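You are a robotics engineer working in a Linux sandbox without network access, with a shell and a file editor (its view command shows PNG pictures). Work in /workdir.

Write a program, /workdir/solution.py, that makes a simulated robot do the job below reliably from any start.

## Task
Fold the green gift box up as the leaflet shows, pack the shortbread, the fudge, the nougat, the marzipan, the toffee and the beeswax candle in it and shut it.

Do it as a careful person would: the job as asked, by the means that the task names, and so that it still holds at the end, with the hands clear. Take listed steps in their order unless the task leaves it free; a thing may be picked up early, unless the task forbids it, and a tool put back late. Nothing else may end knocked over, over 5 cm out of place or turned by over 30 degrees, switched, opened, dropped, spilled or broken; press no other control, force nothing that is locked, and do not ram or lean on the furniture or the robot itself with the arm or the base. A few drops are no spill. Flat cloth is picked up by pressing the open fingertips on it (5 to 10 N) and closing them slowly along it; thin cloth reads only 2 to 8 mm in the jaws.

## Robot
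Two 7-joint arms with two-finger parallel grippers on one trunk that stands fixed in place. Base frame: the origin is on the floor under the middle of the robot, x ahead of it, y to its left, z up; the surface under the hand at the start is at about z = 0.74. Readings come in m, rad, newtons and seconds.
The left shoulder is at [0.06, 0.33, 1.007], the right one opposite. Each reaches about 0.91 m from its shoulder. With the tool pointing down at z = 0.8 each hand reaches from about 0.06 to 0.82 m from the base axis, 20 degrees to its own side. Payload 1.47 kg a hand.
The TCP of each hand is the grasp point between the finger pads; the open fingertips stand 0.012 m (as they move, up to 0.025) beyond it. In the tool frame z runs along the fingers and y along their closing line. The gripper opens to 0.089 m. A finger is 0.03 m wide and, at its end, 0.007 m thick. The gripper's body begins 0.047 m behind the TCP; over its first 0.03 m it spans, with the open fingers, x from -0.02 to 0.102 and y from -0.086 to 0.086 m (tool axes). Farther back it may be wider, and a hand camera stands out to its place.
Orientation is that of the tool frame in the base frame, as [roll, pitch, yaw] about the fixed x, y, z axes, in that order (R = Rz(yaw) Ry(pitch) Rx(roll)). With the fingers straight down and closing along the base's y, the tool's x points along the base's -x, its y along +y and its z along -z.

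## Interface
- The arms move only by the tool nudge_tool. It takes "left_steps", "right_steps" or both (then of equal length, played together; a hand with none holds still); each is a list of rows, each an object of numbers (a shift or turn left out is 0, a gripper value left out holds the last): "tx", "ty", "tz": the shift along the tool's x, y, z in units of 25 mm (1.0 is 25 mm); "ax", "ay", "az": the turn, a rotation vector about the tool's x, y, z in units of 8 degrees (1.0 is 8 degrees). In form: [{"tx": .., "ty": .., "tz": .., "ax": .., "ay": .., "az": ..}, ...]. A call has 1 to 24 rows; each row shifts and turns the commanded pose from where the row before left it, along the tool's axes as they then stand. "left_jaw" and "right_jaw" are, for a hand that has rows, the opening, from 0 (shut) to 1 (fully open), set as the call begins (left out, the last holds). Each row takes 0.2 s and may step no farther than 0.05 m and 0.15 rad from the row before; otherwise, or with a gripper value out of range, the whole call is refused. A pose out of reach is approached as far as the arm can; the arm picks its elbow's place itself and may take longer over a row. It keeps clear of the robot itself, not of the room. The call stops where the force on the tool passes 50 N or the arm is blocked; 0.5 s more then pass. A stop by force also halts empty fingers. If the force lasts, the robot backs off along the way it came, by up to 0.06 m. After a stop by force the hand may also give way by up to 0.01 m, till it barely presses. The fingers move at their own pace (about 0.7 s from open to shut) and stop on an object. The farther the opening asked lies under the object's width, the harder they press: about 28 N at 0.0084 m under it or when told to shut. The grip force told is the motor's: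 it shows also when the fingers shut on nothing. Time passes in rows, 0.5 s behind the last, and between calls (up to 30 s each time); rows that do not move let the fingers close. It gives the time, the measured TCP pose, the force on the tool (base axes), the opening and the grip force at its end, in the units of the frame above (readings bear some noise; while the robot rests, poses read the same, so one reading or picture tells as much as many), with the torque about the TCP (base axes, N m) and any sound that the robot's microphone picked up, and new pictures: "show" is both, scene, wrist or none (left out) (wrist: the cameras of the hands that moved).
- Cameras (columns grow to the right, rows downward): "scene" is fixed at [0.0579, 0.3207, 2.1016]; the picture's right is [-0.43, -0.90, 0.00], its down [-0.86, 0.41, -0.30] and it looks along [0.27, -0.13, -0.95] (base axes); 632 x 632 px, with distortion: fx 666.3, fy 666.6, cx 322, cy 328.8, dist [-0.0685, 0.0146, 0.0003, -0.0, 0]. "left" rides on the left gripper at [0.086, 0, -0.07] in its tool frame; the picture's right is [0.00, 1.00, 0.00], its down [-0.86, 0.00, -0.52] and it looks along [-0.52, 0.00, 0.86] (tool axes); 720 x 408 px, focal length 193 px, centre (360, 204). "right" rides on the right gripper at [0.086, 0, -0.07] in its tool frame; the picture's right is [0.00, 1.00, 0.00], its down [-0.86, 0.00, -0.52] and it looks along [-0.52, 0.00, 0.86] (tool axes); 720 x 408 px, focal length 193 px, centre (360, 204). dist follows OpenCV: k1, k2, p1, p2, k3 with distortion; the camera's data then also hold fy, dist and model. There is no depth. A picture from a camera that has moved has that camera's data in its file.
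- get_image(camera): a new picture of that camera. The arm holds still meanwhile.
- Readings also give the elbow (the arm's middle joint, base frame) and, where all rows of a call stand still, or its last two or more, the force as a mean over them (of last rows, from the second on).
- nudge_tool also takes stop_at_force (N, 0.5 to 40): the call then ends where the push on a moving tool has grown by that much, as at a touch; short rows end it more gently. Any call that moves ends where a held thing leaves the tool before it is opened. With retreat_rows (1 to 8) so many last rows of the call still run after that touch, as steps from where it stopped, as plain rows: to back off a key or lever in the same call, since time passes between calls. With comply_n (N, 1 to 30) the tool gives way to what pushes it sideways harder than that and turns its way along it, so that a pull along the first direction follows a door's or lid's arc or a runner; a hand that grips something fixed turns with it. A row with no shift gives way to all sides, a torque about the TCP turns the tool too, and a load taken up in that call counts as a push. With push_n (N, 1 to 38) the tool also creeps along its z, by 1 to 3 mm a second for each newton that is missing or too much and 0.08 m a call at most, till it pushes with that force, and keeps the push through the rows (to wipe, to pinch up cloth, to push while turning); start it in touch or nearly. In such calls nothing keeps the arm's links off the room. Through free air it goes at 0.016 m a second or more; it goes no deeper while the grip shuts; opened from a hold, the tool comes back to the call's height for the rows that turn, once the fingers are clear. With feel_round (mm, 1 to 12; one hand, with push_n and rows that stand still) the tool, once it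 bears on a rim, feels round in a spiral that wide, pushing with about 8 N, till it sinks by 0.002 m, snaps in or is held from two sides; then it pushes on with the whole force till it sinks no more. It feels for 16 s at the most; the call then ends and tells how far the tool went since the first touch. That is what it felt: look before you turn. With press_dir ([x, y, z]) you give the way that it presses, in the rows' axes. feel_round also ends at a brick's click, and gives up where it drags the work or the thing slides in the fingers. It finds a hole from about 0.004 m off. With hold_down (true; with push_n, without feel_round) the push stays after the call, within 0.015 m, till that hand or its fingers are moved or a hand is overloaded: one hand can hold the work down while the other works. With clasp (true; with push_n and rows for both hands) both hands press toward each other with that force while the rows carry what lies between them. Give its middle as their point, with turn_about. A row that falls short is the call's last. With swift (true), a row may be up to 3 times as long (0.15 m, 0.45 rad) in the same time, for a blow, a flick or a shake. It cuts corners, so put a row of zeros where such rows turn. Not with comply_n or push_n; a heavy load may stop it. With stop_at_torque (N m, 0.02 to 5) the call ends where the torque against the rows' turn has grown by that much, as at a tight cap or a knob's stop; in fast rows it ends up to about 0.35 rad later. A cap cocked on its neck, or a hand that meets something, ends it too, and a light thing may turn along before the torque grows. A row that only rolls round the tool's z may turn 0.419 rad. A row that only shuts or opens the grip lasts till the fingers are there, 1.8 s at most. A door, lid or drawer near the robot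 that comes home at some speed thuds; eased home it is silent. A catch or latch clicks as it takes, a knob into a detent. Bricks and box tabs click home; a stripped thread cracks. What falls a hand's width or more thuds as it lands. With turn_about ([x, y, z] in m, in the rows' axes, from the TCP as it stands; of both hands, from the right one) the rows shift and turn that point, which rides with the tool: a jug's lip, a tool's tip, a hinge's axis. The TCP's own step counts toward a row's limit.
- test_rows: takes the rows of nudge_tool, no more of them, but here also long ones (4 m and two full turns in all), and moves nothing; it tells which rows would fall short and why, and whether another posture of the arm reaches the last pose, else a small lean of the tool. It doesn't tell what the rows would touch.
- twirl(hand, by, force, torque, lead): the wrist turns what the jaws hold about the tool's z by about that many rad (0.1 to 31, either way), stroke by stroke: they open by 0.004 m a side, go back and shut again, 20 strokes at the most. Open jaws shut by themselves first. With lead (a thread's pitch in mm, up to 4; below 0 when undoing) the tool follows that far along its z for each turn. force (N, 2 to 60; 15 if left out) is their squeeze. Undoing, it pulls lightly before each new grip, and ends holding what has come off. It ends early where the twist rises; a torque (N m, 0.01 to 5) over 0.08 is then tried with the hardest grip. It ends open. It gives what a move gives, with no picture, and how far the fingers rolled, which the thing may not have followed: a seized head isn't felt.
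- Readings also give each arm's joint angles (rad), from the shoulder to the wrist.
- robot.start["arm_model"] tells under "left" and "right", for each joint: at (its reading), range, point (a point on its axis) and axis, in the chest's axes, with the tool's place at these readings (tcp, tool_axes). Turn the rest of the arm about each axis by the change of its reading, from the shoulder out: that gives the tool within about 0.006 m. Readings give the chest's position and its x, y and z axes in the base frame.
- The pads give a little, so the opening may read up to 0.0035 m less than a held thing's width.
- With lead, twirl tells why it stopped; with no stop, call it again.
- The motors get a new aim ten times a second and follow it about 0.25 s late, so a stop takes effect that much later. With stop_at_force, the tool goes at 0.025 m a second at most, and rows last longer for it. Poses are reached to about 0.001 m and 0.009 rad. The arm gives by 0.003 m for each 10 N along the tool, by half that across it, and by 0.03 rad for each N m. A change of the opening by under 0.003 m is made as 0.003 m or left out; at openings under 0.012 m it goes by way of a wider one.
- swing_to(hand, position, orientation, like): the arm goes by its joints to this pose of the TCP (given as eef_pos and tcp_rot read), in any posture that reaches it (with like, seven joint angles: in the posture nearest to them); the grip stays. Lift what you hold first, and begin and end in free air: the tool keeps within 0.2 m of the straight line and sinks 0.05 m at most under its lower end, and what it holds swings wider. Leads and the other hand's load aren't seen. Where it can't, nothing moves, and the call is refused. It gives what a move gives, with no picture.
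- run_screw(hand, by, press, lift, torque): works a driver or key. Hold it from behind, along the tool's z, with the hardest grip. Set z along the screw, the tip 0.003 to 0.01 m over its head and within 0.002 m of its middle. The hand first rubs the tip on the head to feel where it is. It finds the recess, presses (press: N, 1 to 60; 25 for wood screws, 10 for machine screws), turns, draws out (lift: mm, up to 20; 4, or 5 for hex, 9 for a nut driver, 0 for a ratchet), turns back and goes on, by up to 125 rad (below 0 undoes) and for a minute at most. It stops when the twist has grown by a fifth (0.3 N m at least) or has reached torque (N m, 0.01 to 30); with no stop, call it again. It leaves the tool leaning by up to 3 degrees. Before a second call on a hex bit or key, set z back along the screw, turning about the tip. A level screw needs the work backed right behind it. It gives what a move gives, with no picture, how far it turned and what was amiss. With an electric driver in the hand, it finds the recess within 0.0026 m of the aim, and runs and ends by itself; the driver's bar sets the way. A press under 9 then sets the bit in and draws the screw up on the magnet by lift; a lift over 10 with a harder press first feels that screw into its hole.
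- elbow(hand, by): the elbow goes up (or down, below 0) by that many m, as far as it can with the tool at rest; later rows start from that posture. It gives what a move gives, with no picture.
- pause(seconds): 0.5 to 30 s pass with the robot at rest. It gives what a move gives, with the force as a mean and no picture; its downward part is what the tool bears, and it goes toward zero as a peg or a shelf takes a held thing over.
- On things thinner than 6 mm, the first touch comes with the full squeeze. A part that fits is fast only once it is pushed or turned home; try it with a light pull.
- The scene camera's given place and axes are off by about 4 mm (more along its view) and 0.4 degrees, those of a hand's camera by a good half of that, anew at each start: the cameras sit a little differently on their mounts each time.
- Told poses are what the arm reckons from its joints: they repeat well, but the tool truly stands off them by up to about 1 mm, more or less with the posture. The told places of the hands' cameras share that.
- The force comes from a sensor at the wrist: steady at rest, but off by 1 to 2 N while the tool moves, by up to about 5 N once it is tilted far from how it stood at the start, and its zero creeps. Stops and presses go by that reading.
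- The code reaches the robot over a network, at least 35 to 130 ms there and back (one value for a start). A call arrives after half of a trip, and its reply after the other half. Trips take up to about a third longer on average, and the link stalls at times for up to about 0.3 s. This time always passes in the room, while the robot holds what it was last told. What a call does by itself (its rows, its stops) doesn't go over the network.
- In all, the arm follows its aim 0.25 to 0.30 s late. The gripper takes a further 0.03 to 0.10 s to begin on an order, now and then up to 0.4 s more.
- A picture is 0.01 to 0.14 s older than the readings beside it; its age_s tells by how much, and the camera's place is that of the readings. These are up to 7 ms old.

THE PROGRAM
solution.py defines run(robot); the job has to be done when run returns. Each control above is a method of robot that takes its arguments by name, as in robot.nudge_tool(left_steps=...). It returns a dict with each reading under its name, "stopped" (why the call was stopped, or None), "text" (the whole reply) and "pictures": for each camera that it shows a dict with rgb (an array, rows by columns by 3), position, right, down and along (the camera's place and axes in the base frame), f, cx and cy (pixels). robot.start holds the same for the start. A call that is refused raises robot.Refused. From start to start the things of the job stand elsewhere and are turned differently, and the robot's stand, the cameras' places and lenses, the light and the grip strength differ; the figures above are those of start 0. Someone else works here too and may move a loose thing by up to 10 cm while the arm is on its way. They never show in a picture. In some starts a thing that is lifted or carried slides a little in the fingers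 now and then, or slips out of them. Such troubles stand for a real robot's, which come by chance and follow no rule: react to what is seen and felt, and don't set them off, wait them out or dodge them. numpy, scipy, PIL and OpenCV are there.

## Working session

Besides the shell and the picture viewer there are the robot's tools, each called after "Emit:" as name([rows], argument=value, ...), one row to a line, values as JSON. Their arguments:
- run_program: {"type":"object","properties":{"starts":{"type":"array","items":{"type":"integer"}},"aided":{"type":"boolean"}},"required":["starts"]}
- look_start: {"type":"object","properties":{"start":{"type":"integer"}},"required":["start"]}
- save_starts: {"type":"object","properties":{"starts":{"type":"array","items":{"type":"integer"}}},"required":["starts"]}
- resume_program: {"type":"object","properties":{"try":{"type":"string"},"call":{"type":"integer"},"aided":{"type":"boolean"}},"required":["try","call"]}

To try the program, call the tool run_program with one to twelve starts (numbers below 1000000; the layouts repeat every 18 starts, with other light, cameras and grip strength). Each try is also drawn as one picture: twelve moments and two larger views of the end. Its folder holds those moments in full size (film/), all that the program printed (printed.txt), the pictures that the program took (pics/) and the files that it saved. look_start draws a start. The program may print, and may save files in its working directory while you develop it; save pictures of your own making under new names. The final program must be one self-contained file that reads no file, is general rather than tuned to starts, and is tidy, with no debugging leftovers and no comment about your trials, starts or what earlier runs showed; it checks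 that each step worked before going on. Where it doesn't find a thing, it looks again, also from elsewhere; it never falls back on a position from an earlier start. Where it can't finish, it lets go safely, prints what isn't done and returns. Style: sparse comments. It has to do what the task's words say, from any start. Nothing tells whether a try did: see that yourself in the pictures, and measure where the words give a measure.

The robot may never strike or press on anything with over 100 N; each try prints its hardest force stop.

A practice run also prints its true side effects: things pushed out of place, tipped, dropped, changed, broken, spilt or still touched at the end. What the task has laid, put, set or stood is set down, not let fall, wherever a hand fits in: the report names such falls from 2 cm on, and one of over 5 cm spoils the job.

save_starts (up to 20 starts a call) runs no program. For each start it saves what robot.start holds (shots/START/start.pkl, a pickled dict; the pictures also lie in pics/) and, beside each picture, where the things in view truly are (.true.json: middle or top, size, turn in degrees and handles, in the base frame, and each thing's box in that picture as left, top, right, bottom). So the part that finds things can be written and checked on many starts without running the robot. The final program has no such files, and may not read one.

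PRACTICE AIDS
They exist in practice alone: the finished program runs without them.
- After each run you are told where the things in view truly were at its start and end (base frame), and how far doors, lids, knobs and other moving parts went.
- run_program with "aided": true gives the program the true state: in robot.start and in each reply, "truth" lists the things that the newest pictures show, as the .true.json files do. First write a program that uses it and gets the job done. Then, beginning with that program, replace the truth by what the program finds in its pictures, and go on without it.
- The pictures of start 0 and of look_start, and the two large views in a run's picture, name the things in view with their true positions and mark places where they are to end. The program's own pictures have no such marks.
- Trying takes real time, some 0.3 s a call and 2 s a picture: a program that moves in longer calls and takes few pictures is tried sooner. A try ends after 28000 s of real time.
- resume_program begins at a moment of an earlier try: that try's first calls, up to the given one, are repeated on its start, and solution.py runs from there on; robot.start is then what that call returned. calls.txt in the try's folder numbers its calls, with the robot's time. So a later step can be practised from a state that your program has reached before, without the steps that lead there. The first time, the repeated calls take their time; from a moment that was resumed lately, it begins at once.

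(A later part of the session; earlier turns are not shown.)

Emit:
run_program(starts=[200,201,202,203,204,205,206,207,208,209,210,211])

```text
start 200: the program ran to its end; ended at 770 s after 458 calls; force stops 1, the hardest at 50 N; side effects: none; picture: runs/059_start200/film.png
truly, at the start (base frame, m): green gift box middle [0.363, 0.218, 0.741], turned 9.0 degrees; shortbread middle [0.418, -0.008, 0.75], turned -18.0 degrees; green gift box inside top [0.363, 0.22, 0.743], turned 9.0 degrees; fudge middle [0.33, -0.045, 0.75], turned 142.0 degrees; nougat middle [0.365, -0.179, 0.75], turned -70.0 degrees; marzipan middle [0.43, -0.073, 0.749], turned -168.0 degrees; toffee middle [0.435, -0.15, 0.749], turned -155.0 degrees; beeswax candle middle [0.281, -0.147, 0.75], turned 12.0 degrees; green gift box right side middle [0.482, 0.238, 0.741], turned to 0.0 degrees (shut 90.0, open 0.0); green gift box right front ear middle [0.499, 0.136, 0.741], turned to -0.0 degrees (shut 90.0, open 0.0); green gift box front wall middle [0.38, 0.119, 0.741], turned to -0.0 degrees (shut 90.0, open 0.0); green gift box right back ear middle [0.466, 0.336, 0.741], turned to 0.0 degrees (shut 90.0, open 0.0); green gift box wall top middle [0.384, 0.092, 0.741], turned to -0.0 degrees (shut 90.0, open 0.0); green gift box inner wall middle [0.388, 0.065, 0.741], turned to -0.0 degrees (shut 90.0, open 0.0); green gift box back wall middle [0.347, 0.317, 0.741], turned to -0.0 degrees (shut 90.0, open 0.0); green gift box left side middle [0.244, 0.198, 0.741], turned to -0.0 degrees (shut 90.0, open 0.0)
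truly, at the end (base frame, m): green gift box inside top [0.414, 0.117, 0.743], turned 7.0 degrees; orange charging lead middle [0.338, -0.249, 0.742]; orange round plug middle [0.438, -0.271, 0.746], turned -90.0 degrees; orange flat plug middle [0.437, -0.225, 0.745], turned -90.0 degrees; red charging lead middle [0.339, -0.349, 0.742]; red flat plug middle [0.438, -0.325, 0.745], turned -90.0 degrees; red round plug middle [0.439, -0.371, 0.746], turned -90.0 degrees; yellow flat plug middle [0.439, -0.425, 0.745], turned -90.0 degrees; green gift box wall top middle [0.423, 0.042, 0.79], turned to 87.4 degrees (shut 90.0, open 0.0); green gift box front wall middle [0.423, 0.039, 0.766], turned to 89.4 degrees (shut 90.0, open 0.0); green gift box inner wall middle [0.422, 0.046, 0.766], turned to 91.7 degrees (shut 90.0, open 0.0); green gift box lid flap middle [0.422, 0.05, 0.771], turned to 87.3 degrees (shut 90.0, open 0.0); green gift box right front ear middle [0.49, 0.05, 0.766], turned to 89.6 degrees (shut 90.0, open 0.0); green gift box back wall middle [0.405, 0.192, 0.766], turned to 87.3 degrees (shut 90.0, open 0.0); brushroll leaflet middle [0.672, -0.061, 0.873], turned 90.0 degrees; green gift box right back ear middle [0.475, 0.196, 0.766], turned to 89.4 degrees (shut 90.0, open 0.0)
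truly, parts that move: green gift box right side turns from 90 (shut) to 0 (open) degrees: 0 at the start, 0 to 158.9 on the way, 89.2 at the end; green gift box right front ear turns from 90 (shut) to 0 (open) degrees: -0 at the start, -72 to 158.4 on the way, 89.6 at the end; green gift box front wall turns from 90 (shut) to 0 (open) degrees: -0 at the start, -0 to 90.7 on the way, 89.4 at the end; green gift box right back ear turns from 90 (shut) to 0 (open) degrees: 0 at the start, -71.9 to 172 on the way, 89.4 at the end; green gift box wall top turns from 90 (shut) to 0 (open) degrees: -0 at the start, -0.8 to 88.1 on the way, 87.4 at the end; green gift box inner wall turns from 90 (shut) to 0 (open) degrees: -0 at the start, -0 to 125.4 on the way, 91.7 at the end; green gift box back wall turns from 90 (shut) to 0 (open) degrees: -0 at the start, -0.1 to 90.5 on the way, 87.3 at the end; green gift box left side turns from 90 (shut) to 0 (open) degrees: -0 at the start, -0 to 159.3 on the way, 89.2 at the end

start 201: the program ran to its end; ended at 819 s after 484 calls; force stops 2, the hardest at 110 N; side effects: none; picture: runs/059_start201/film.png
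truly, at the start (base frame, m): green gift box middle [0.421, 0.12, 0.741], turned 6.0 degrees; shortbread middle [0.309, -0.157, 0.75], turned 174.0 degrees; green gift box inside top [0.421, 0.122, 0.743], turned 6.0 degrees; fudge middle [0.313, -0.075, 0.75], turned -84.0 degrees; nougat middle [0.259, -0.07, 0.75], turned -96.0 degrees; marzipan middle [0.376, -0.163, 0.749], turned 100.0 degrees; toffee middle [0.414, -0.238, 0.749], turned -97.0 degrees; beeswax candle middle [0.287, -0.229, 0.75], turned 101.0 degrees; orange flat plug middle [0.403, -0.343, 0.745], turned -95.0 degrees; orange round plug middle [0.4, -0.389, 0.746], turned -95.0 degrees; green gift box right side middle [0.541, 0.132, 0.741], turned to 0.0 degrees (shut 90.0, open 0.0); green gift box front wall middle [0.431, 0.02, 0.741], turned to -0.0 degrees (shut 90.0, open 0.0); green gift box back wall middle [0.411, 0.221, 0.741], turned to -0.0 degrees (shut 90.0, open 0.0); brushroll leaflet middle [0.652, -0.2, 0.873], turned 85.0 degrees; green gift box wall top middle [0.434, -0.007, 0.741], turned to -0.0 degrees (shut 90.0, open 0.0); orange charging lead middle [0.303, -0.358, 0.742]
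truly, at the end (base frame, m): orange flat plug middle [0.403, -0.343, 0.745], turned -95.0 degrees; orange charging lead middle [0.303, -0.358, 0.742]; orange round plug middle [0.4, -0.389, 0.746], turned -95.0 degrees; red flat plug middle [0.395, -0.443, 0.745], turned -95.0 degrees; red charging lead middle [0.295, -0.458, 0.742]; green gift box wall top middle [0.424, -0.003, 0.79], turned to 87.2 degrees (shut 90.0, open 0.0); green gift box front wall middle [0.425, -0.007, 0.766], turned to 89.4 degrees (shut 90.0, open 0.0); red round plug middle [0.392, -0.488, 0.746], turned -95.0 degrees; green gift box inner wall middle [0.424, 0.0, 0.766], turned to 92.0 degrees (shut 90.0, open 0.0); green gift box lid flap middle [0.423, 0.005, 0.771], turned to 87.4 degrees (shut 90.0, open 0.0); brushroll leaflet middle [0.654, -0.201, 0.873], turned 85.0 degrees; green gift box right front ear middle [0.491, 0.006, 0.766], turned to 89.6 degrees (shut 90.0, open 0.0); yellow flat plug middle [0.387, -0.542, 0.745], turned -95.0 degrees; green gift box left side middle [0.318, 0.056, 0.766], turned to 89.1 degrees (shut 90.0, open 0.0); green gift box lid middle [0.413, 0.077, 0.79], turned to 92.1 degrees (shut 90.0, open 0.0); green gift box right lid wing middle [0.503, 0.086, 0.772], turned to 93.1 degrees (shut 90.0, open 0.0)
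truly, parts that move: green gift box right side turns from 90 (shut) to 0 (open) degrees: 0 at the start, 0 to 157.8 on the way, 89.2 at the end; green gift box front wall turns from 90 (shut) to 0 (open) degrees: -0 at the start, -0 to 90.6 on the way, 89.4 at the end; green gift box back wall turns from 90 (shut) to 0 (open) degrees: -0 at the start, -0.1 to 90.5 on the way, 87.3 at the end; green gift box wall top turns from 90 (shut) to 0 (open) degrees: -0 at the start, -0 to 87.8 on the way, 87.2 at the end; green gift box right front ear turns from 90 (shut) to 0 (open) degrees: -0 at the start, -68.3 to 155.9 on the way, 89.6 at the end; green gift box right lid wing turns from 90 (shut) to 0 (open) degrees: 0 at the start, 0 to 167 on the way, 93.1 at the end; green gift box lid turns from 90 (shut) to 0 (open) degrees: 0 at the start, -0.2 to 92.1 on the way, 92.1 at the end; green gift box lid flap turns from 90 (shut) to 0 (open) degrees: 0 at the start, 0 to 103.9 on the way, 87.4 at the end

start 202: the program ran to its end; ended at 846 s after 511 calls; force stops 2, the hardest at 50 N; side effects: none; picture: runs/059_start202/film.png
truly, at the start (base frame, m): green gift box middle [0.393, 0.248, 0.741], turned -6.0 degrees; shortbread middle [0.273, -0.192, 0.75], turned 72.0 degrees; green gift box inside top [0.394, 0.249, 0.743], turned -6.0 degrees; fudge middle [0.299, -0.007, 0.75], turned -24.0 degrees; nougat middle [0.394, -0.115, 0.75], turned 68.0 degrees; marzipan middle [0.299, -0.088, 0.749], turned -65.0 degrees; toffee middle [0.389, -0.196, 0.749], turned -166.0 degrees; beeswax candle middle [0.446, -0.025, 0.75], turned 1.0 degrees; gift box leaflet middle [0.67, 0.339, 0.873], turned -92.0 degrees; green gift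 box right side middle [0.514, 0.236, 0.741], turned to 0.0 degrees (shut 90.0, open 0.0); green gift box right front ear middle [0.504, 0.134, 0.741], turned to -0.0 degrees (shut 90.0, open 0.0); green gift box right back ear middle [0.523, 0.336, 0.741], turned to 0.0 degrees (shut 90.0, open 0.0); brushroll leaflet middle [0.645, -0.111, 0.873], turned 87.0 degrees; green gift box front wall middle [0.384, 0.147, 0.741], turned to -0.0 degrees (shut 90.0, open 0.0); green gift box back wall middle [0.403, 0.348, 0.741], turned to -0.0 degrees (shut 90.0, open 0.0); green gift box wall top middle [0.381, 0.12, 0.741], turned to -0.0 degrees (shut 90.0, open 0.0)
truly, at the end (base frame, m): orange flat plug middle [0.401, -0.261, 0.745], turned -93.0 degrees; orange round plug middle [0.399, -0.307, 0.746], turned -93.0 degrees; orange charging lead middle [0.301, -0.278, 0.742]; red flat plug middle [0.396, -0.36, 0.745], turned -93.0 degrees; red charging lead middle [0.296, -0.378, 0.742]; red round plug middle [0.394, -0.406, 0.746], turned -93.0 degrees; yellow flat plug middle [0.391, -0.46, 0.745], turned -93.0 degrees; green gift box wall top middle [0.41, 0.045, 0.79], turned to 88.3 degrees (shut 90.0, open 0.0); green gift box front wall middle [0.411, 0.042, 0.766], turned to 89.4 degrees (shut 90.0, open 0.0); brushroll leaflet middle [0.645, -0.111, 0.873], turned 87.0 degrees; green gift box inner wall middle [0.41, 0.049, 0.766], turned to 90.8 degrees (shut 90.0, open 0.0); green gift box lid flap middle [0.409, 0.053, 0.771], turned to 87.3 degrees (shut 90.0, open 0.0); green gift box right front ear middle [0.477, 0.054, 0.766], turned to 89.6 degrees (shut 90.0, open 0.0); gift box leaflet middle [0.67, 0.339, 0.873], turned -92.0 degrees; green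 gift box back wall middle [0.392, 0.195, 0.766], turned to 87.3 degrees (shut 90.0, open 0.0); green gift box right back ear middle [0.462, 0.2, 0.766], turned to 89.4 degrees (shut 90.0, open 0.0)
truly, parts that move: green gift box right side turns from 90 (shut) to 0 (open) degrees: 0 at the start, 0 to 157.4 on the way, 89.2 at the end; green gift box right front ear turns from 90 (shut) to 0 (open) degrees: -0 at the start, -66.6 to 157.4 on the way, 89.6 at the end; green gift box right back ear turns from 90 (shut) to 0 (open) degrees: 0 at the start, -66.6 to 171.8 on the way, 89.4 at the end; green gift box front wall turns from 90 (shut) to 0 (open) degrees: -0 at the start, -0 to 91 on the way, 89.4 at the end; green gift box back wall turns from 90 (shut) to 0 (open) degrees: -0 at the start, -0.2 to 90.5 on the way, 87.3 at the end; green gift box wall top turns from 90 (shut) to 0 (open) degrees: -0 at the start, -0 to 88.9 on the way, 88.3 at the end; green gift box right lid wing turns from 90 (shut) to 0 (open) degrees: 0 at the start, 0 to 166.5 on the way, 93.5 at the end; green gift box lid turns from 90 (shut) to 0 (open) degrees: 0 at the start, 0 to 92.2 on the way, 92.2 at the end

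start 203: the program ran to its end; ended at 884 s after 528 calls; force stops 0; side effects: none; picture: runs/059_start203/film.png
truly, at the start (base frame, m): green gift box middle [0.581, 0.22, 0.741], turned 29.0 degrees; shortbread middle [0.499, -0.187, 0.75], turned -46.0 degrees; green gift box inside top [0.58, 0.222, 0.743], turned 29.0 degrees; fudge middle [0.567, -0.1, 0.75], turned 175.0 degrees; nougat middle [0.707, -0.118, 0.75], turned 145.0 degrees; marzipan middle [0.494, -0.011, 0.749], turned -10.0 degrees; toffee middle [0.571, -0.041, 0.749], turned -109.0 degrees; beeswax candle middle [0.708, 0.018, 0.75], turned -120.0 degrees; orange charging lead middle [0.523, -0.258, 0.742]; green gift box left back ear middle [0.427, 0.25, 0.741], turned to 0.0 degrees (shut 90.0, open 0.0); green gift box left side middle [0.476, 0.162, 0.741], turned to -0.0 degrees (shut 90.0, open 0.0); orange flat plug middle [0.623, -0.238, 0.745], turned -92.0 degrees; green gift box left lid wing middle [0.389, 0.342, 0.741], turned to 0.0 degrees (shut 90.0, open 0.0); orange round plug middle [0.622, -0.284, 0.746], turned -92.0 degrees; red charging lead middle [0.52, -0.358, 0.742]; green gift box back wall middle [0.533, 0.309, 0.741], turned to -0.0 degrees (shut 90.0, open 0.0)
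truly, at the end (base frame, m): green gift box middle [0.537, 0.119, 0.741], turned 7.0 degrees; orange charging lead middle [0.523, -0.258, 0.742]; red charging lead middle [0.52, -0.358, 0.742]; orange round plug middle [0.622, -0.284, 0.746], turned -92.0 degrees; orange flat plug middle [0.623, -0.238, 0.745], turned -92.0 degrees; red flat plug middle [0.62, -0.338, 0.745], turned -92.0 degrees; red round plug middle [0.618, -0.384, 0.746], turned -92.0 degrees; yellow flat plug middle [0.616, -0.438, 0.745], turned -92.0 degrees; green gift box wall top middle [0.546, 0.046, 0.79], turned to 86.9 degrees (shut 90.0, open 0.0); green gift box front wall middle [0.547, 0.043, 0.766], turned to 89.4 degrees (shut 90.0, open 0.0); green gift box inner wall middle [0.546, 0.05, 0.766], turned to 92.3 degrees (shut 90.0, open 0.0); green gift box lid flap middle [0.545, 0.055, 0.771], turned to 87.5 degrees (shut 90.0, open 0.0); green gift box left side middle [0.441, 0.107, 0.766], turned to 89.1 degrees (shut 90.0, open 0.0); green gift box left lid wing middle [0.446, 0.112, 0.772], turned to 93.4 degrees (shut 90.0, open 0.0); green gift box back wall middle [0.527, 0.196, 0.766], turned to 87.3 degrees (shut 90.0, open 0.0); green gift box right front ear middle [0.613, 0.055, 0.766], turned to 89.6 degrees (shut 90.0, open 0.0)
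truly, parts that move: green gift box left back ear turns from 90 (shut) to 0 (open) degrees: 0 at the start, -73.3 to 172 on the way, 89.4 at the end; green gift box left side turns from 90 (shut) to 0 (open) degrees: -0 at the start, -0 to 159.3 on the way, 89.1 at the end; green gift box left lid wing turns from 90 (shut) to 0 (open) degrees: 0 at the start, -2.2 to 168 on the way, 93.4 at the end; green gift box back wall turns from 90 (shut) to 0 (open) degrees: -0 at the start, -0.1 to 90.5 on the way, 87.3 at the end; green gift box lid turns from 90 (shut) to 0 (open) degrees: -0 at the start, -0 to 92 on the way, 92 at the end; green gift box left front ear turns from 90 (shut) to 0 (open) degrees: -0 at the start, -73.3 to 156.8 on the way, 89.6 at the end; green gift box lid flap turns from 90 (shut) to 0 (open) degrees: -0 at the start, -0 to 100.1 on the way, 87.5 at the end; green gift box right lid wing turns from 90 (shut) to 0 (open) degrees: 0 at the start, 0 to 165.7 on the way, 93 at the end

start 204: the program ran to its end; ended at 862 s after 485 calls; force stops 0; side effects: none; picture: runs/059_start204/film.png
truly, at the start (base frame, m): green gift box middle [0.477, 0.224, 0.741], turned 16.0 degrees; shortbread middle [0.45, -0.14, 0.75], turned -149.0 degrees; green gift box inside top [0.477, 0.225, 0.743], turned 16.0 degrees; fudge middle [0.403, -0.004, 0.75], turned -49.0 degrees; nougat middle [0.49, -0.02, 0.75], turned -113.0 degrees; marzipan middle [0.298, -0.092, 0.749], turned 99.0 degrees; toffee middle [0.531, -0.13, 0.749], turned 142.0 degrees; beeswax candle middle [0.369, -0.086, 0.75], turned -67.0 degrees; brushroll leaflet middle [0.722, -0.121, 0.873], turned 85.0 degrees; orange flat plug middle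 [0.473, -0.264, 0.745], turned -95.0 degrees; orange round plug middle [0.47, -0.31, 0.746], turned -95.0 degrees; red flat plug middle [0.465, -0.363, 0.745], turned -95.0 degrees; green gift box left side middle [0.362, 0.19, 0.741], turned to -0.0 degrees (shut 90.0, open 0.0); red round plug middle [0.462, -0.409, 0.746], turned -95.0 degrees; green gift box left back ear middle [0.334, 0.286, 0.741], turned to 0.0 degrees (shut 90.0, open 0.0); green gift box back wall middle [0.449, 0.32, 0.741], turned to -0.0 degrees (shut 90.0, open 0.0)
truly, at the end (base frame, m): orange charging lead middle [0.373, -0.279, 0.742]; orange flat plug middle [0.473, -0.264, 0.745], turned -95.0 degrees; orange round plug middle [0.47, -0.31, 0.746], turned -95.0 degrees; red charging lead middle [0.365, -0.379, 0.742]; red flat plug middle [0.465, -0.363, 0.745], turned -95.0 degrees; red round plug middle [0.462, -0.409, 0.746], turned -95.0 degrees; yellow flat plug middle [0.457, -0.463, 0.745], turned -95.0 degrees; green gift box wall top middle [0.437, 0.066, 0.79], turned to 87.5 degrees (shut 90.0, open 0.0); green gift box back wall middle [0.427, 0.217, 0.766], turned to 87.3 degrees (shut 90.0, open 0.0); green gift box front wall middle [0.437, 0.063, 0.766], turned to 89.4 degrees (shut 90.0, open 0.0); green gift box inner wall middle [0.437, 0.07, 0.766], turned to 91.7 degrees (shut 90.0, open 0.0); green gift box lid flap middle [0.437, 0.074, 0.771], turned to 87.4 degrees (shut 90.0, open 0.0); green gift box right back ear middle [0.497, 0.217, 0.766], turned to 89.4 degrees (shut 90.0, open 0.0); green gift box right front ear middle [0.505, 0.071, 0.766], turned to 89.6 degrees (shut 90.0, open 0.0); brushroll leaflet middle [0.722, -0.121, 0.873], turned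 85.0 degrees; green gift box lid middle [0.432, 0.147, 0.79], turned to 92.1 degrees (shut 90.0, open 0.0)
truly, parts that move: green gift box left side turns from 90 (shut) to 0 (open) degrees: -0 at the start, -0 to 159.7 on the way, 89.2 at the end; green gift box left back ear turns from 90 (shut) to 0 (open) degrees: 0 at the start, -74.5 to 170.5 on the way, 89.4 at the end; green gift box back wall turns from 90 (shut) to 0 (open) degrees: -0 at the start, -0.1 to 90.5 on the way, 87.3 at the end; green gift box left front ear turns from 90 (shut) to 0 (open) degrees: -0 at the start, -74.6 to 157.3 on the way, 89.6 at the end; green gift box front wall turns from 90 (shut) to 0 (open) degrees: -0 at the start, -0 to 91 on the way, 89.4 at the end; green gift box lid turns from 90 (shut) to 0 (open) degrees: 0 at the start, 0 to 92.1 on the way, 92.1 at the end; green gift box right back ear turns from 90 (shut) to 0 (open) degrees: 0 at the start, -70.5 to 172 on the way, 89.4 at the end; green gift box left lid wing turns from 90 (shut) to 0 (open) degrees: 0 at the start, -0.1 to 165 on the way, 93 at the end

start 205: the program ran to its end; ended at 1000 s after 599 calls; force stops 1, the hardest at 50 N; side effects: none; picture: runs/059_start205/film.png
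truly, at the start (base frame, m): green gift box middle [0.354, 0.166, 0.741], turned -2.0 degrees; shortbread middle [0.314, -0.097, 0.75], turned -147.0 degrees; green gift box inside top [0.354, 0.167, 0.743], turned -2.0 degrees; fudge middle [0.464, -0.114, 0.75], turned -67.0 degrees; nougat middle [0.28, -0.19, 0.75], turned -99.0 degrees; marzipan middle [0.386, -0.088, 0.749], turned 73.0 degrees; toffee middle [0.544, -0.119, 0.749], turned 79.0 degrees; beeswax candle middle [0.385, -0.18, 0.75], turned -57.0 degrees; green gift box right side middle [0.474, 0.162, 0.741], turned to 0.0 degrees (shut 90.0, open 0.0); green gift box right front ear middle [0.471, 0.06, 0.741], turned to -0.0 degrees (shut 90.0, open 0.0); green gift box front wall middle [0.351, 0.065, 0.741], turned to -0.0 degrees (shut 90.0, open 0.0); green gift box wall top middle [0.35, 0.038, 0.741], turned to -0.0 degrees (shut 90.0, open 0.0); green gift box right back ear middle [0.477, 0.262, 0.741], turned to 0.0 degrees (shut 90.0, open 0.0); green gift box inner wall middle [0.349, 0.011, 0.741], turned to -0.0 degrees (shut 90.0, open 0.0); green gift box back wall middle [0.356, 0.266, 0.741], turned to -0.0 degrees (shut 90.0, open 0.0); orange flat plug middle [0.457, -0.288, 0.745], turned -86.0 degrees
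truly, at the end (base frame, m): orange charging lead middle [0.359, -0.317, 0.742]; orange flat plug middle [0.457, -0.288, 0.745], turned -86.0 degrees; orange round plug middle [0.46, -0.334, 0.746], turned -86.0 degrees; red charging lead middle [0.366, -0.417, 0.742]; red flat plug middle [0.463, -0.387, 0.745], turned -86.0 degrees; red round plug middle [0.466, -0.433, 0.746], turned -86.0 degrees; green gift box wall top middle [0.431, -0.011, 0.79], turned to 86.3 degrees (shut 90.0, open 0.0); green gift box front wall middle [0.431, -0.014, 0.766], turned to 89.4 degrees (shut 90.0, open 0.0); green gift box inner wall middle [0.431, -0.007, 0.766], turned to 92.8 degrees (shut 90.0, open 0.0); green gift box lid flap middle [0.43, -0.003, 0.771], turned to 87.4 degrees (shut 90.0, open 0.0); yellow flat plug middle [0.469, -0.487, 0.745], turned -86.0 degrees; green gift box right front ear middle [0.498, -0.005, 0.766], turned to 89.6 degrees (shut 90.0, open 0.0); green gift box left side middle [0.328, 0.053, 0.766], turned to 89.2 degrees (shut 90.0, open 0.0); green gift box left lid wing middle [0.333, 0.057, 0.772], turned to 92.3 degrees (shut 90.0, open 0.0); green gift box lid middle [0.423, 0.069, 0.79], turned to 92.1 degrees (shut 90.0, open 0.0); gift box leaflet middle [0.667, 0.339, 0.873], turned -88.0 degrees
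truly, parts that move: green gift box right side turns from 90 (shut) to 0 (open) degrees: 0 at the start, 0 to 159.3 on the way, 89 at the end; green gift box right front ear turns from 90 (shut) to 0 (open) degrees: -0 at the start, -73.2 to 153.2 on the way, 89.6 at the end; green gift box front wall turns from 90 (shut) to 0 (open) degrees: -0 at the start, -0 to 90.7 on the way, 89.4 at the end; green gift box wall top turns from 90 (shut) to 0 (open) degrees: -0 at the start, -0 to 88.4 on the way, 86.3 at the end; green gift box right back ear turns from 90 (shut) to 0 (open) degrees: 0 at the start, -73.1 to 172 on the way, 89.4 at the end; green gift box inner wall turns from 90 (shut) to 0 (open) degrees: -0 at the start, -1.4 to 126.6 on the way, 92.8 at the end; green gift box back wall turns from 90 (shut) to 0 (open) degrees: -0 at the start, -0.1 to 90.5 on the way, 87.3 at the end; green gift box right lid wing turns from 90 (shut) to 0 (open) degrees: 0 at the start, 0 to 166.7 on the way, 93.6 at the end

start 206: the program ran to its end; ended at 787 s after 466 calls; force stops 0; side effects: none; picture: runs/059_start206/film.png
truly, at the start (base frame, m): green gift box middle [0.426, 0.052, 0.741], turned 3.0 degrees; shortbread middle [0.489, -0.342, 0.75], turned 96.0 degrees; green gift box inside top [0.426, 0.054, 0.743], turned 3.0 degrees; fudge middle [0.3, -0.162, 0.75], turned -94.0 degrees; nougat middle [0.543, -0.184, 0.75], turned 91.0 degrees; marzipan middle [0.46, -0.255, 0.749], turned -175.0 degrees; toffee middle [0.328, -0.364, 0.749], turned 43.0 degrees; beeswax candle middle [0.39, -0.208, 0.75], turned 15.0 degrees; green gift box right side middle [0.547, 0.059, 0.741], turned to 0.0 degrees (shut 90.0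, open 0.0); green gift box right front ear middle [0.552, -0.044, 0.741], turned to -0.0 degrees (shut 90.0, open 0.0); green gift box front wall middle [0.432, -0.049, 0.741], turned to -0.0 degrees (shut 90.0, open 0.0); green gift box wall top middle [0.433, -0.076, 0.741], turned to -0.0 degrees (shut 90.0, open 0.0); green gift box right back ear middle [0.541, 0.159, 0.741], turned to 0.0 degrees (shut 90.0, open 0.0); green gift box inner wall middle [0.435, -0.103, 0.741], turned to 0.0 degrees (shut 90.0, open 0.0); gift box leaflet middle [0.758, 0.139, 0.873], turned -91.0 degrees; green gift box back wall middle [0.42, 0.152, 0.741], turned to -0.0 degrees (shut 90.0, open 0.0)
truly, at the end (base frame, m): green gift box middle [0.451, 0.034, 0.741], turned 5.0 degrees; green gift box wall top middle [0.458, -0.039, 0.79], turned to 87.3 degrees (shut 90.0, open 0.0); green gift box front wall middle [0.458, -0.042, 0.766], turned to 89.4 degrees (shut 90.0, open 0.0); orange charging lead middle [0.365, -0.46, 0.742]; green gift box inner wall middle [0.457, -0.035, 0.766], turned to 91.8 degrees (shut 90.0, open 0.0); green gift box lid flap middle [0.457, -0.031, 0.771], turned to 87.3 degrees (shut 90.0, open 0.0); orange flat plug middle [0.465, -0.444, 0.745], turned -94.0 degrees; green gift box right front ear middle [0.525, -0.033, 0.766], turned to 89.6 degrees (shut 90.0, open 0.0); green gift box left side middle [0.354, 0.025, 0.766], turned to 89.2 degrees (shut 90.0, open 0.0); green gift box left lid wing middle [0.36, 0.03, 0.772], turned to 93.6 degrees (shut 90.0, open 0.0); orange round plug middle [0.462, -0.49, 0.746], turned -94.0 degrees; green gift box lid middle [0.45, 0.041, 0.79], turned to 92.2 degrees (shut 90.0, open 0.0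); red flat plug middle [0.458, -0.544, 0.745], turned -94.0 degrees; red charging lead middle [0.358, -0.56, 0.742]; brushroll leaflet middle [0.712, -0.299, 0.873], turned 86.0 degrees; green gift box right lid wing middle [0.541, 0.047, 0.772], turned to 93.6 degrees (shut 90.0, open 0.0)
truly, parts that move: green gift box right side turns from 90 (shut) to 0 (open) degrees: 0 at the start, 0 to 158.2 on the way, 89.2 at the end; green gift box right front ear turns from 90 (shut) to 0 (open) degrees: -0 at the start, -69.7 to 156.6 on the way, 89.6 at the end; green gift box front wall turns from 90 (shut) to 0 (open) degrees: -0 at the start, -0 to 90.8 on the way, 89.4 at the end; green gift box wall top turns from 90 (shut) to 0 (open) degrees: -0 at the start, -0 to 88.1 on the way, 87.3 at the end; green gift box right back ear turns from 90 (shut) to 0 (open) degrees: 0 at the start, -69.6 to 172 on the way, 89.4 at the end; green gift box inner wall turns from 90 (shut) to 0 (open) degrees: 0 at the start, 0 to 126.7 on the way, 91.8 at the end; green gift box back wall turns from 90 (shut) to 0 (open) degrees: -0 at the start, -0.1 to 90.5 on the way, 87.3 at the end; green gift box lid flap turns from 90 (shut) to 0 (open) degrees: 0 at the start, 0 to 104.1 on the way, 87.3 at the end

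start 207: the program ran to its end; ended at 816 s after 470 calls; force stops 0; side effects: none; picture: runs/059_start207/film.png
truly, at the start (base frame, m): green gift box middle [0.57, 0.235, 0.741], turned 6.0 degrees; shortbread middle [0.588, -0.188, 0.75], turned -5.0 degrees; green gift box inside top [0.57, 0.236, 0.743], turned 6.0 degrees; fudge middle [0.45, -0.014, 0.75], turned -43.0 degrees; nougat middle [0.521, -0.112, 0.75], turned 136.0 degrees; marzipan middle [0.621, -0.093, 0.749], turned 174.0 degrees; toffee middle [0.572, -0.027, 0.749], turned -64.0 degrees; beeswax candle middle [0.679, -0.169, 0.75], turned 61.0 degrees; green gift box left side middle [0.45, 0.223, 0.741], turned to -0.0 degrees (shut 90.0, open 0.0); green gift box left front ear middle [0.461, 0.121, 0.741], turned to -0.0 degrees (shut 90.0, open 0.0); green gift box left back ear middle [0.441, 0.322, 0.741], turned to 0.0 degrees (shut 90.0, open 0.0); orange charging lead middle [0.487, -0.314, 0.742]; green gift box front wall middle [0.58, 0.134, 0.741], turned to -0.0 degrees (shut 90.0, open 0.0); green gift box back wall middle [0.56, 0.335, 0.741], turned to -0.0 degrees (shut 90.0, open 0.0); green gift box wall top middle [0.583, 0.107, 0.741], turned to -0.0 degrees (shut 90.0, open 0.0); orange flat plug middle [0.586, -0.292, 0.745], turned -91.0 degrees
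truly, at the end (base frame, m): green gift box middle [0.5, 0.13, 0.741], turned 10.0 degrees; orange charging lead middle [0.487, -0.314, 0.742]; red charging lead middle [0.486, -0.414, 0.742]; orange flat plug middle [0.586, -0.292, 0.745], turned -91.0 degrees; orange round plug middle [0.586, -0.338, 0.746], turned -91.0 degrees; red flat plug middle [0.585, -0.392, 0.745], turned -91.0 degrees; red round plug middle [0.585, -0.438, 0.746], turned -91.0 degrees; green gift box wall top middle [0.513, 0.058, 0.79], turned to 87.4 degrees (shut 90.0, open 0.0); green gift box front wall middle [0.513, 0.055, 0.766], turned to 89.4 degrees (shut 90.0, open 0.0); yellow flat plug middle [0.585, -0.492, 0.745], turned -91.0 degrees; green gift box back wall middle [0.487, 0.207, 0.766], turned to 87.3 degrees (shut 90.0, open 0.0); green gift box inner wall middle [0.512, 0.062, 0.766], turned to 91.8 degrees (shut 90.0, open 0.0); green gift box lid flap middle [0.511, 0.066, 0.771], turned to 87.3 degrees (shut 90.0, open 0.0); green gift box left side middle [0.405, 0.113, 0.766], turned to 89.2 degrees (shut 90.0, open 0.0); green gift box left lid wing middle [0.41, 0.118, 0.772], turned to 94.5 degrees (shut 90.0, open 0.0); green gift box right back ear middle [0.556, 0.215, 0.766], turned to 89.4 degrees (shut 90.0, open 0.0)
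truly, parts that move: green gift box left side turns from 90 (shut) to 0 (open) degrees: -0 at the start, -0 to 158.8 on the way, 89.2 at the end; green gift box left front ear turns from 90 (shut) to 0 (open) degrees: -0 at the start, -71.6 to 160.3 on the way, 89.6 at the end; green gift box left back ear turns from 90 (shut) to 0 (open) degrees: 0 at the start, -71.6 to 172 on the way, 89.4 at the end; green gift box front wall turns from 90 (shut) to 0 (open) degrees: -0 at the start, -0 to 90.8 on the way, 89.4 at the end; green gift box back wall turns from 90 (shut) to 0 (open) degrees: -0 at the start, -0.1 to 90.6 on the way, 87.3 at the end; green gift box wall top turns from 90 (shut) to 0 (open) degrees: -0 at the start, -0 to 88.2 on the way, 87.4 at the end; green gift box left lid wing turns from 90 (shut) to 0 (open) degrees: 0 at the start, -1.4 to 169.8 on the way, 94.5 at the end; green gift box lid turns from 90 (shut) to 0 (open) degrees: 0 at the start, 0 to 92.2 on the way, 92.2 at the end

start 208: the program ran to its end; ended at 838 s after 477 calls; force stops 0; side effects: none; picture: runs/059_start208/film.png
truly, at the start (base frame, m): green gift box middle [0.367, 0.178, 0.741], turned -4.0 degrees; shortbread middle [0.367, -0.261, 0.75], turned 132.0 degrees; green gift box inside top [0.368, 0.18, 0.743], turned -4.0 degrees; fudge middle [0.27, -0.115, 0.75], turned 99.0 degrees; nougat middle [0.416, -0.073, 0.75], turned -156.0 degrees; marzipan middle [0.339, -0.072, 0.749], turned -76.0 degrees; toffee middle [0.464, -0.201, 0.749], turned 78.0 degrees; beeswax candle middle [0.246, -0.261, 0.75], turned -135.0 degrees; orange flat plug middle [0.412, -0.351, 0.745], turned -91.0 degrees; orange round plug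 middle [0.412, -0.397, 0.746], turned -91.0 degrees; brushroll leaflet middle [0.65, -0.192, 0.873], turned 89.0 degrees; orange charging lead middle [0.313, -0.373, 0.742]; red flat plug middle [0.411, -0.451, 0.745], turned -91.0 degrees; green gift box right front ear middle [0.48, 0.067, 0.741], turned to -0.0 degrees (shut 90.0, open 0.0); green gift box right side middle [0.488, 0.169, 0.741], turned to 0.0 degrees (shut 90.0, open 0.0); green gift box front wall middle [0.36, 0.077, 0.741], turned to -0.0 degrees (shut 90.0, open 0.0)
truly, at the end (base frame, m): green gift box middle [0.401, 0.053, 0.741], turned 6.0 degrees; orange flat plug middle [0.412, -0.351, 0.745], turned -91.0 degrees; orange charging lead middle [0.313, -0.373, 0.742]; orange round plug middle [0.412, -0.397, 0.746], turned -91.0 degrees; green gift box wall top middle [0.408, -0.02, 0.79], turned to 87.6 degrees (shut 90.0, open 0.0); red flat plug middle [0.411, -0.451, 0.745], turned -91.0 degrees; green gift box front wall middle [0.409, -0.023, 0.766], turned to 89.4 degrees (shut 90.0, open 0.0); green gift box inner wall middle [0.408, -0.016, 0.766], turned to 91.6 degrees (shut 90.0, open 0.0); green gift box lid flap middle [0.408, -0.012, 0.771], turned to 87.4 degrees (shut 90.0, open 0.0); red charging lead middle [0.311, -0.473, 0.742]; green gift box right front ear middle [0.476, -0.013, 0.766], turned to 89.6 degrees (shut 90.0, open 0.0); red round plug middle [0.41, -0.497, 0.746], turned -91.0 degrees; brushroll leaflet middle [0.65, -0.192, 0.873], turned 89.0 degrees; green gift box left lid wing middle [0.31, 0.048, 0.772], turned to 92.6 degrees (shut 90.0, open 0.0); green gift box left side middle [0.305, 0.043, 0.766], turned to 89.1 degrees (shut 90.0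, open 0.0); green gift box lid middle [0.4, 0.06, 0.79], turned to 92.1 degrees (shut 90.0, open 0.0)
truly, parts that move: green gift box right front ear turns from 90 (shut) to 0 (open) degrees: -0 at the start, -68.9 to 157.9 on the way, 89.6 at the end; green gift box right side turns from 90 (shut) to 0 (open) degrees: 0 at the start, 0 to 158 on the way, 89.1 at the end; green gift box front wall turns from 90 (shut) to 0 (open) degrees: -0 at the start, -0 to 90.9 on the way, 89.4 at the end; green gift box wall top turns from 90 (shut) to 0 (open) degrees: -0 at the start, -0 to 88.7 on the way, 87.6 at the end; green gift box inner wall turns from 90 (shut) to 0 (open) degrees: 0 at the start, -0.1 to 128.8 on the way, 91.6 at the end; green gift box right lid wing turns from 90 (shut) to 0 (open) degrees: 0 at the start, 0 to 166.7 on the way, 93.9 at the end; green gift box right back ear turns from 90 (shut) to 0 (open) degrees: 0 at the start, -68.9 to 172 on the way, 89.4 at the end; green gift box lid turns from 90 (shut) to 0 (open) degrees: 0 at the start, 0 to 92.1 on the way, 92.1 at the end

start 209: the program ran to its end; ended at 833 s after 488 calls; force stops 0; side effects: none; picture: runs/059_start209/film.png
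truly, at the start (base frame, m): green gift box middle [0.569, 0.21, 0.741], turned 34.0 degrees; shortbread middle [0.523, -0.231, 0.75], turned 151.0 degrees; green gift box inside top [0.568, 0.211, 0.743], turned 34.0 degrees; fudge middle [0.487, -0.125, 0.75], turned 158.0 degrees; nougat middle [0.412, -0.136, 0.75], turned 113.0 degrees; marzipan middle [0.487, -0.019, 0.749], turned -14.0 degrees; toffee middle [0.637, -0.226, 0.749], turned -133.0 degrees; beeswax candle middle [0.617, -0.061, 0.75], turned 61.0 degrees; green gift box left side middle [0.469, 0.143, 0.741], turned to -0.0 degrees (shut 90.0, open 0.0); green gift box left back ear middle [0.414, 0.227, 0.741], turned to 0.0 degrees (shut 90.0, open 0.0); green gift box left front ear middle [0.525, 0.058, 0.741], turned to -0.0 degrees (shut 90.0, open 0.0); green gift box back wall middle [0.514, 0.294, 0.741], turned to -0.0 degrees (shut 90.0, open 0.0); green gift box left lid wing middle [0.367, 0.315, 0.741], turned to 0.0 degrees (shut 90.0, open 0.0); orange charging lead middle [0.46, -0.331, 0.742]; green gift box front wall middle [0.625, 0.126, 0.741], turned to -0.0 degrees (shut 90.0, open 0.0); green gift box wall top middle [0.64, 0.103, 0.741], turned to -0.0 degrees (shut 90.0, open 0.0)
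truly, at the end (base frame, m): orange charging lead middle [0.46, -0.331, 0.742]; red charging lead middle [0.452, -0.431, 0.742]; orange flat plug middle [0.56, -0.316, 0.745], turned -95.0 degrees; orange round plug middle [0.557, -0.362, 0.746], turned -95.0 degrees; red flat plug middle [0.552, -0.416, 0.745], turned -95.0 degrees; red round plug middle [0.549, -0.462, 0.746], turned -95.0 degrees; green gift box wall top middle [0.531, 0.036, 0.79], turned to 87.3 degrees (shut 90.0, open 0.0); green gift box front wall middle [0.532, 0.032, 0.766], turned to 89.4 degrees (shut 90.0, open 0.0); green gift box inner wall middle [0.531, 0.039, 0.766], turned to 91.8 degrees (shut 90.0, open 0.0); green gift box lid flap middle [0.53, 0.044, 0.771], turned to 87.4 degrees (shut 90.0, open 0.0); yellow flat plug middle [0.544, -0.516, 0.745], turned -95.0 degrees; green gift box left side middle [0.427, 0.097, 0.766], turned to 89.2 degrees (shut 90.0, open 0.0); green gift box left lid wing middle [0.432, 0.102, 0.772], turned to 93.8 degrees (shut 90.0, open 0.0); green gift box left back ear middle [0.445, 0.173, 0.766], turned to 89.4 degrees (shut 90.0, open 0.0); green gift box back wall middle [0.514, 0.186, 0.766], turned to 87.3 degrees (shut 90.0, open 0.0); green gift box right front ear middle [0.599, 0.044, 0.766], turned to 89.6 degrees (shut 90.0, open 0.0)
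truly, parts that move: green gift box left side turns from 90 (shut) to 0 (open) degrees: -0 at the start, -0 to 159.7 on the way, 89.2 at the end; green gift box left back ear turns from 90 (shut) to 0 (open) degrees: 0 at the start, -74.4 to 172 on the way, 89.4 at the end; green gift box left front ear turns from 90 (shut) to 0 (open) degrees: -0 at the start, -74.5 to 158.1 on the way, 89.6 at the end; green gift box back wall turns from 90 (shut) to 0 (open) degrees: -0 at the start, -0.1 to 90.5 on the way, 87.3 at the end; green gift box left lid wing turns from 90 (shut) to 0 (open) degrees: 0 at the start, -0.1 to 168.9 on the way, 93.8 at the end; green gift box front wall turns from 90 (shut) to 0 (open) degrees: -0 at the start, -0 to 90.8 on the way, 89.4 at the end; green gift box wall top turns from 90 (shut) to 0 (open) degrees: -0 at the start, -0 to 88.6 on the way, 87.3 at the end; green gift box lid turns from 90 (shut) to 0 (open) degrees: -0 at the start, -0 to 92.1 on the way, 92.1 at the end

start 210: the program ran to its end; ended at 779 s after 461 calls; force stops 1, the hardest at 50 N; side effects: none; picture: runs/059_start210/film.png
truly, at the start (base frame, m): green gift box middle [0.497, 0.208, 0.741], turned -12.0 degrees; shortbread middle [0.459, -0.217, 0.75], turned -113.0 degrees; green gift box inside top [0.498, 0.209, 0.743], turned -12.0 degrees; fudge middle [0.636, -0.121, 0.75], turned -25.0 degrees; nougat middle [0.522, -0.073, 0.75], turned 42.0 degrees; marzipan middle [0.622, -0.041, 0.749], turned 75.0 degrees; toffee middle [0.447, -0.083, 0.749], turned -173.0 degrees; beeswax candle middle [0.578, -0.196, 0.75], turned 88.0 degrees; green gift box right side middle [0.615, 0.183, 0.741], turned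 to 0.0 degrees (shut 90.0, open 0.0); orange charging lead middle [0.499, -0.336, 0.742]; green gift box front wall middle [0.477, 0.109, 0.741], turned to -0.0 degrees (shut 90.0, open 0.0); green gift box back wall middle [0.518, 0.306, 0.741], turned to -0.0 degrees (shut 90.0, open 0.0); green gift box right front ear middle [0.594, 0.083, 0.741], turned to -0.0 degrees (shut 90.0, open 0.0); green gift box right back ear middle [0.636, 0.281, 0.741], turned to 0.0 degrees (shut 90.0, open 0.0); green gift box wall top middle [0.471, 0.082, 0.741], turned to -0.0 degrees (shut 90.0, open 0.0); orange flat plug middle [0.595, -0.304, 0.745], turned -85.0 degrees
truly, at the end (base frame, m): green gift box middle [0.47, 0.054, 0.741], turned 5.0 degrees; orange charging lead middle [0.499, -0.336, 0.742]; green gift box wall top middle [0.477, -0.019, 0.79], turned to 88.1 degrees (shut 90.0, open 0.0); green gift box front wall middle [0.477, -0.023, 0.766], turned to 89.4 degrees (shut 90.0, open 0.0); red charging lead middle [0.508, -0.436, 0.742]; orange flat plug middle [0.595, -0.304, 0.745], turned -85.0 degrees; green gift box inner wall middle [0.476, -0.015, 0.766], turned to 91.1 degrees (shut 90.0, open 0.0); green gift box lid flap middle [0.476, -0.011, 0.771], turned to 87.3 degrees (shut 90.0, open 0.0); orange round plug middle [0.6, -0.35, 0.746], turned -85.0 degrees; green gift box left side middle [0.374, 0.045, 0.766], turned to 89.2 degrees (shut 90.0, open 0.0); green gift box right front ear middle [0.544, -0.013, 0.766], turned to 89.6 degrees (shut 90.0, open 0.0); red flat plug middle [0.604, -0.404, 0.745], turned -85.0 degrees; green gift box lid middle [0.469, 0.061, 0.79], turned to 92.2 degrees (shut 90.0, open 0.0); red round plug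 middle [0.609, -0.449, 0.746], turned -85.0 degrees; green gift box right lid wing middle [0.561, 0.066, 0.772], turned to 92.1 degrees (shut 90.0, open 0.0); yellow flat plug middle [0.614, -0.503, 0.745], turned -85.0 degrees
truly, parts that move: green gift box right side turns from 90 (shut) to 0 (open) degrees: 0 at the start, 0 to 157.9 on the way, 89.2 at the end; green gift box front wall turns from 90 (shut) to 0 (open) degrees: -0 at the start, -0 to 90.7 on the way, 89.4 at the end; green gift box back wall turns from 90 (shut) to 0 (open) degrees: -0 at the start, -0.3 to 90.5 on the way, 87.3 at the end; green gift box right front ear turns from 90 (shut) to 0 (open) degrees: -0 at the start, -68.8 to 159.3 on the way, 89.6 at the end; green gift box right back ear turns from 90 (shut) to 0 (open) degrees: 0 at the start, -68.7 to 172 on the way, 89.4 at the end; green gift box wall top turns from 90 (shut) to 0 (open) degrees: -0 at the start, -0 to 89.6 on the way, 88.1 at the end; green gift box left back ear turns from 90 (shut) to 0 (open) degrees: 0 at the start, -71.2 to 172 on the way, 89.4 at the end; green gift box left lid wing turns from 90 (shut) to 0 (open) degrees: 0 at the start, 0 to 167.7 on the way, 94.4 at the end

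start 211: the program ran to its end; ended at 822 s after 505 calls; force stops 1, the hardest at 50 N; side effects: none; picture: runs/059_start211/film.png
truly, at the start (base frame, m): green gift box middle [0.426, 0.218, 0.741], turned 33.0 degrees; shortbread middle [0.474, -0.091, 0.75], turned -49.0 degrees; green gift box inside top [0.425, 0.219, 0.743], turned 33.0 degrees; fudge middle [0.443, -0.168, 0.75], turned -14.0 degrees; nougat middle [0.389, -0.022, 0.75], turned -4.0 degrees; marzipan middle [0.366, -0.129, 0.749], turned -66.0 degrees; toffee middle [0.516, -0.004, 0.749], turned 85.0 degrees; beeswax candle middle [0.554, -0.142, 0.75], turned 58.0 degrees; orange flat plug middle [0.517, -0.28, 0.745], turned -85.0 degrees; orange charging lead middle [0.42, -0.311, 0.742]; orange round plug middle [0.521, -0.326, 0.746], turned -85.0 degrees; green gift box back wall middle [0.372, 0.302, 0.741], turned to -0.0 degrees (shut 90.0, open 0.0); green gift box left side middle [0.325, 0.152, 0.741], turned to -0.0 degrees (shut 90.0, open 0.0); green gift box front wall middle [0.481, 0.133, 0.741], turned to -0.0 degrees (shut 90.0, open 0.0); green gift box left back ear middle [0.271, 0.237, 0.741], turned to 0.0 degrees (shut 90.0, open 0.0); green gift box right side middle [0.528, 0.283, 0.741], turned to 0.0 degrees (shut 90.0, open 0.0)
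truly, at the end (base frame, m): orange charging lead middle [0.42, -0.311, 0.742]; orange flat plug middle [0.517, -0.28, 0.745], turned -85.0 degrees; red charging lead middle [0.428, -0.411, 0.742]; orange round plug middle [0.521, -0.326, 0.746], turned -85.0 degrees; red flat plug middle [0.525, -0.38, 0.745], turned -85.0 degrees; red round plug middle [0.529, -0.425, 0.746], turned -85.0 degrees; green gift box wall top middle [0.452, 0.027, 0.79], turned to 88.6 degrees (shut 90.0, open 0.0); green gift box front wall middle [0.453, 0.024, 0.766], turned to 89.4 degrees (shut 90.0, open 0.0); green gift box inner wall middle [0.452, 0.031, 0.766], turned to 90.6 degrees (shut 90.0, open 0.0); green gift box lid flap middle [0.451, 0.036, 0.771], turned to 87.3 degrees (shut 90.0, open 0.0); yellow flat plug middle [0.533, -0.479, 0.745], turned -85.0 degrees; green gift box right front ear middle [0.519, 0.037, 0.766], turned to 89.6 degrees (shut 90.0, open 0.0); green gift box left side middle [0.346, 0.087, 0.766], turned to 89.2 degrees (shut 90.0, open 0.0); green gift box left lid wing middle [0.352, 0.092, 0.772], turned to 92.8 degrees (shut 90.0, open 0.0); green gift box lid middle [0.441, 0.107, 0.79], turned to 92.2 degrees (shut 90.0, open 0.0); green gift box back wall middle [0.432, 0.177, 0.766], turned to 87.3 degrees (shut 90.0, open 0.0)
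truly, parts that move: green gift box back wall turns from 90 (shut) to 0 (open) degrees: -0 at the start, -0.1 to 90.5 on the way, 87.3 at the end; green gift box left side turns from 90 (shut) to 0 (open) degrees: -0 at the start, -0 to 159.6 on the way, 89.2 at the end; green gift box front wall turns from 90 (shut) to 0 (open) degrees: -0 at the start, -0 to 90.6 on the way, 89.4 at the end; green gift box left back ear turns from 90 (shut) to 0 (open) degrees: 0 at the start, -74.2 to 172 on the way, 89.4 at the end; green gift box right side turns from 90 (shut) to 0 (open) degrees: 0 at the start, 0 to 157.8 on the way, 89.2 at the end; green gift box right back ear turns from 90 (shut) to 0 (open) degrees: 0 at the start, -68.2 to 172 on the way, 89.4 at the end; green gift box right lid wing turns from 90 (shut) to 0 (open) degrees: 0 at the start, 0 to 167.8 on the way, 94.1 at the end; green gift box lid turns from 90 (shut) to 0 (open) degrees: -0 at the start, -0 to 92.2 on the way, 92.2 at the end
```

```bash
cd /workdir; ls runs/059_start201 runs/059_start201/pics | head -30; head -c 1200 runs/059_start201/calls.txt; echo; for d in runs/059_*; do echo == $d; cat $d/printed.txt; grep -n -i "stop\|force on" $d/calls.txt | cut -c1-260 | head; done
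```

```text
runs/059_start201:
calls.txt
film
film.png
pics
printed.txt
solution.py

runs/059_start201/pics:
000_left.json
000_left.png
000_right.json
000_right.png
000_scene.json
000_scene.png
006_left.json
006_left.png
007_right.json
007_right.png
011_left.json
011_left.png
012_right.json
012_right.png
016_left.json
016_left.png
017_right.json
017_right.png
020_left.json
020_left.png
021_right.json
1 0.8 s nudge_tool
2 6.4 s swing_to
3 11.7 s swing_to
4 11.8 s get_image
5 12.0 s get_image
6 19.9 s nudge_tool
7 22.7 s nudge_tool
8 22.7 s get_image
9 22.9 s get_image
10 26.2 s nudge_tool
11 28.9 s nudge_tool
12 29.0 s get_image
13 29.1 s get_image
14 33.3 s nudge_tool
15 33.4 s get_image
16 33.5 s get_image
17 35.0 s nudge_tool
18 36.4 s nudge_tool
19 37.8 s nudge_tool
20 40.5 s nudge_tool
21 40.6 s get_image
22 40.7 s get_image
23 42.2 s nudge_tool
24 43.6 s nudge_tool
25 45.1 s nudge_tool
26 47.9 s nudge_tool
27 53.3 s nudge_tool
28 54.4 s nudge_tool
29 54.5 s get_image
30 54.6 s get_image
31 56.0 s nudge_tool
32 57.9 s nudge_tool
33 58.0 s get_image
34 58.1 s get_image
35 59.6 s nudge_tool
36 61.2 s nudge_tool
37 63.2 s nudge_tool
38 64.9 s nudge_tool
39 66.1 s nudge_tool
40 68.0 s nudge_tool
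41 70.0 s nudge_tool
42 72.5 s nudge_tool
43 75.3 s nudge_tool
44 78.0 s pause
45 81.0 s nudge_tool
46 81.1 s get_image
47 81.2 s get_image
48 84.3 s nudge_tool
49 86.0 s nudge_tool
50 86.1 s get_image
51 86.2 s get_image
52 87.5 s nudge_tool
53 89.2 s nudge_tool
54 91.4 s nudge_tool
55 92.8 s nudge_tool
56 93.9 s nudge_tool
57 94.0 s get_image
58 94.1 s get_image
59 117.4 s nudge_tool

== runs/059_start200
== runs/059_start201
== runs/059_start202
== runs/059_start203
== runs/059_start204
== runs/059_start205
== runs/059_start206
== runs/059_start207
== runs/059_start208
== runs/059_start209
== runs/059_start210
== runs/059_start211
```

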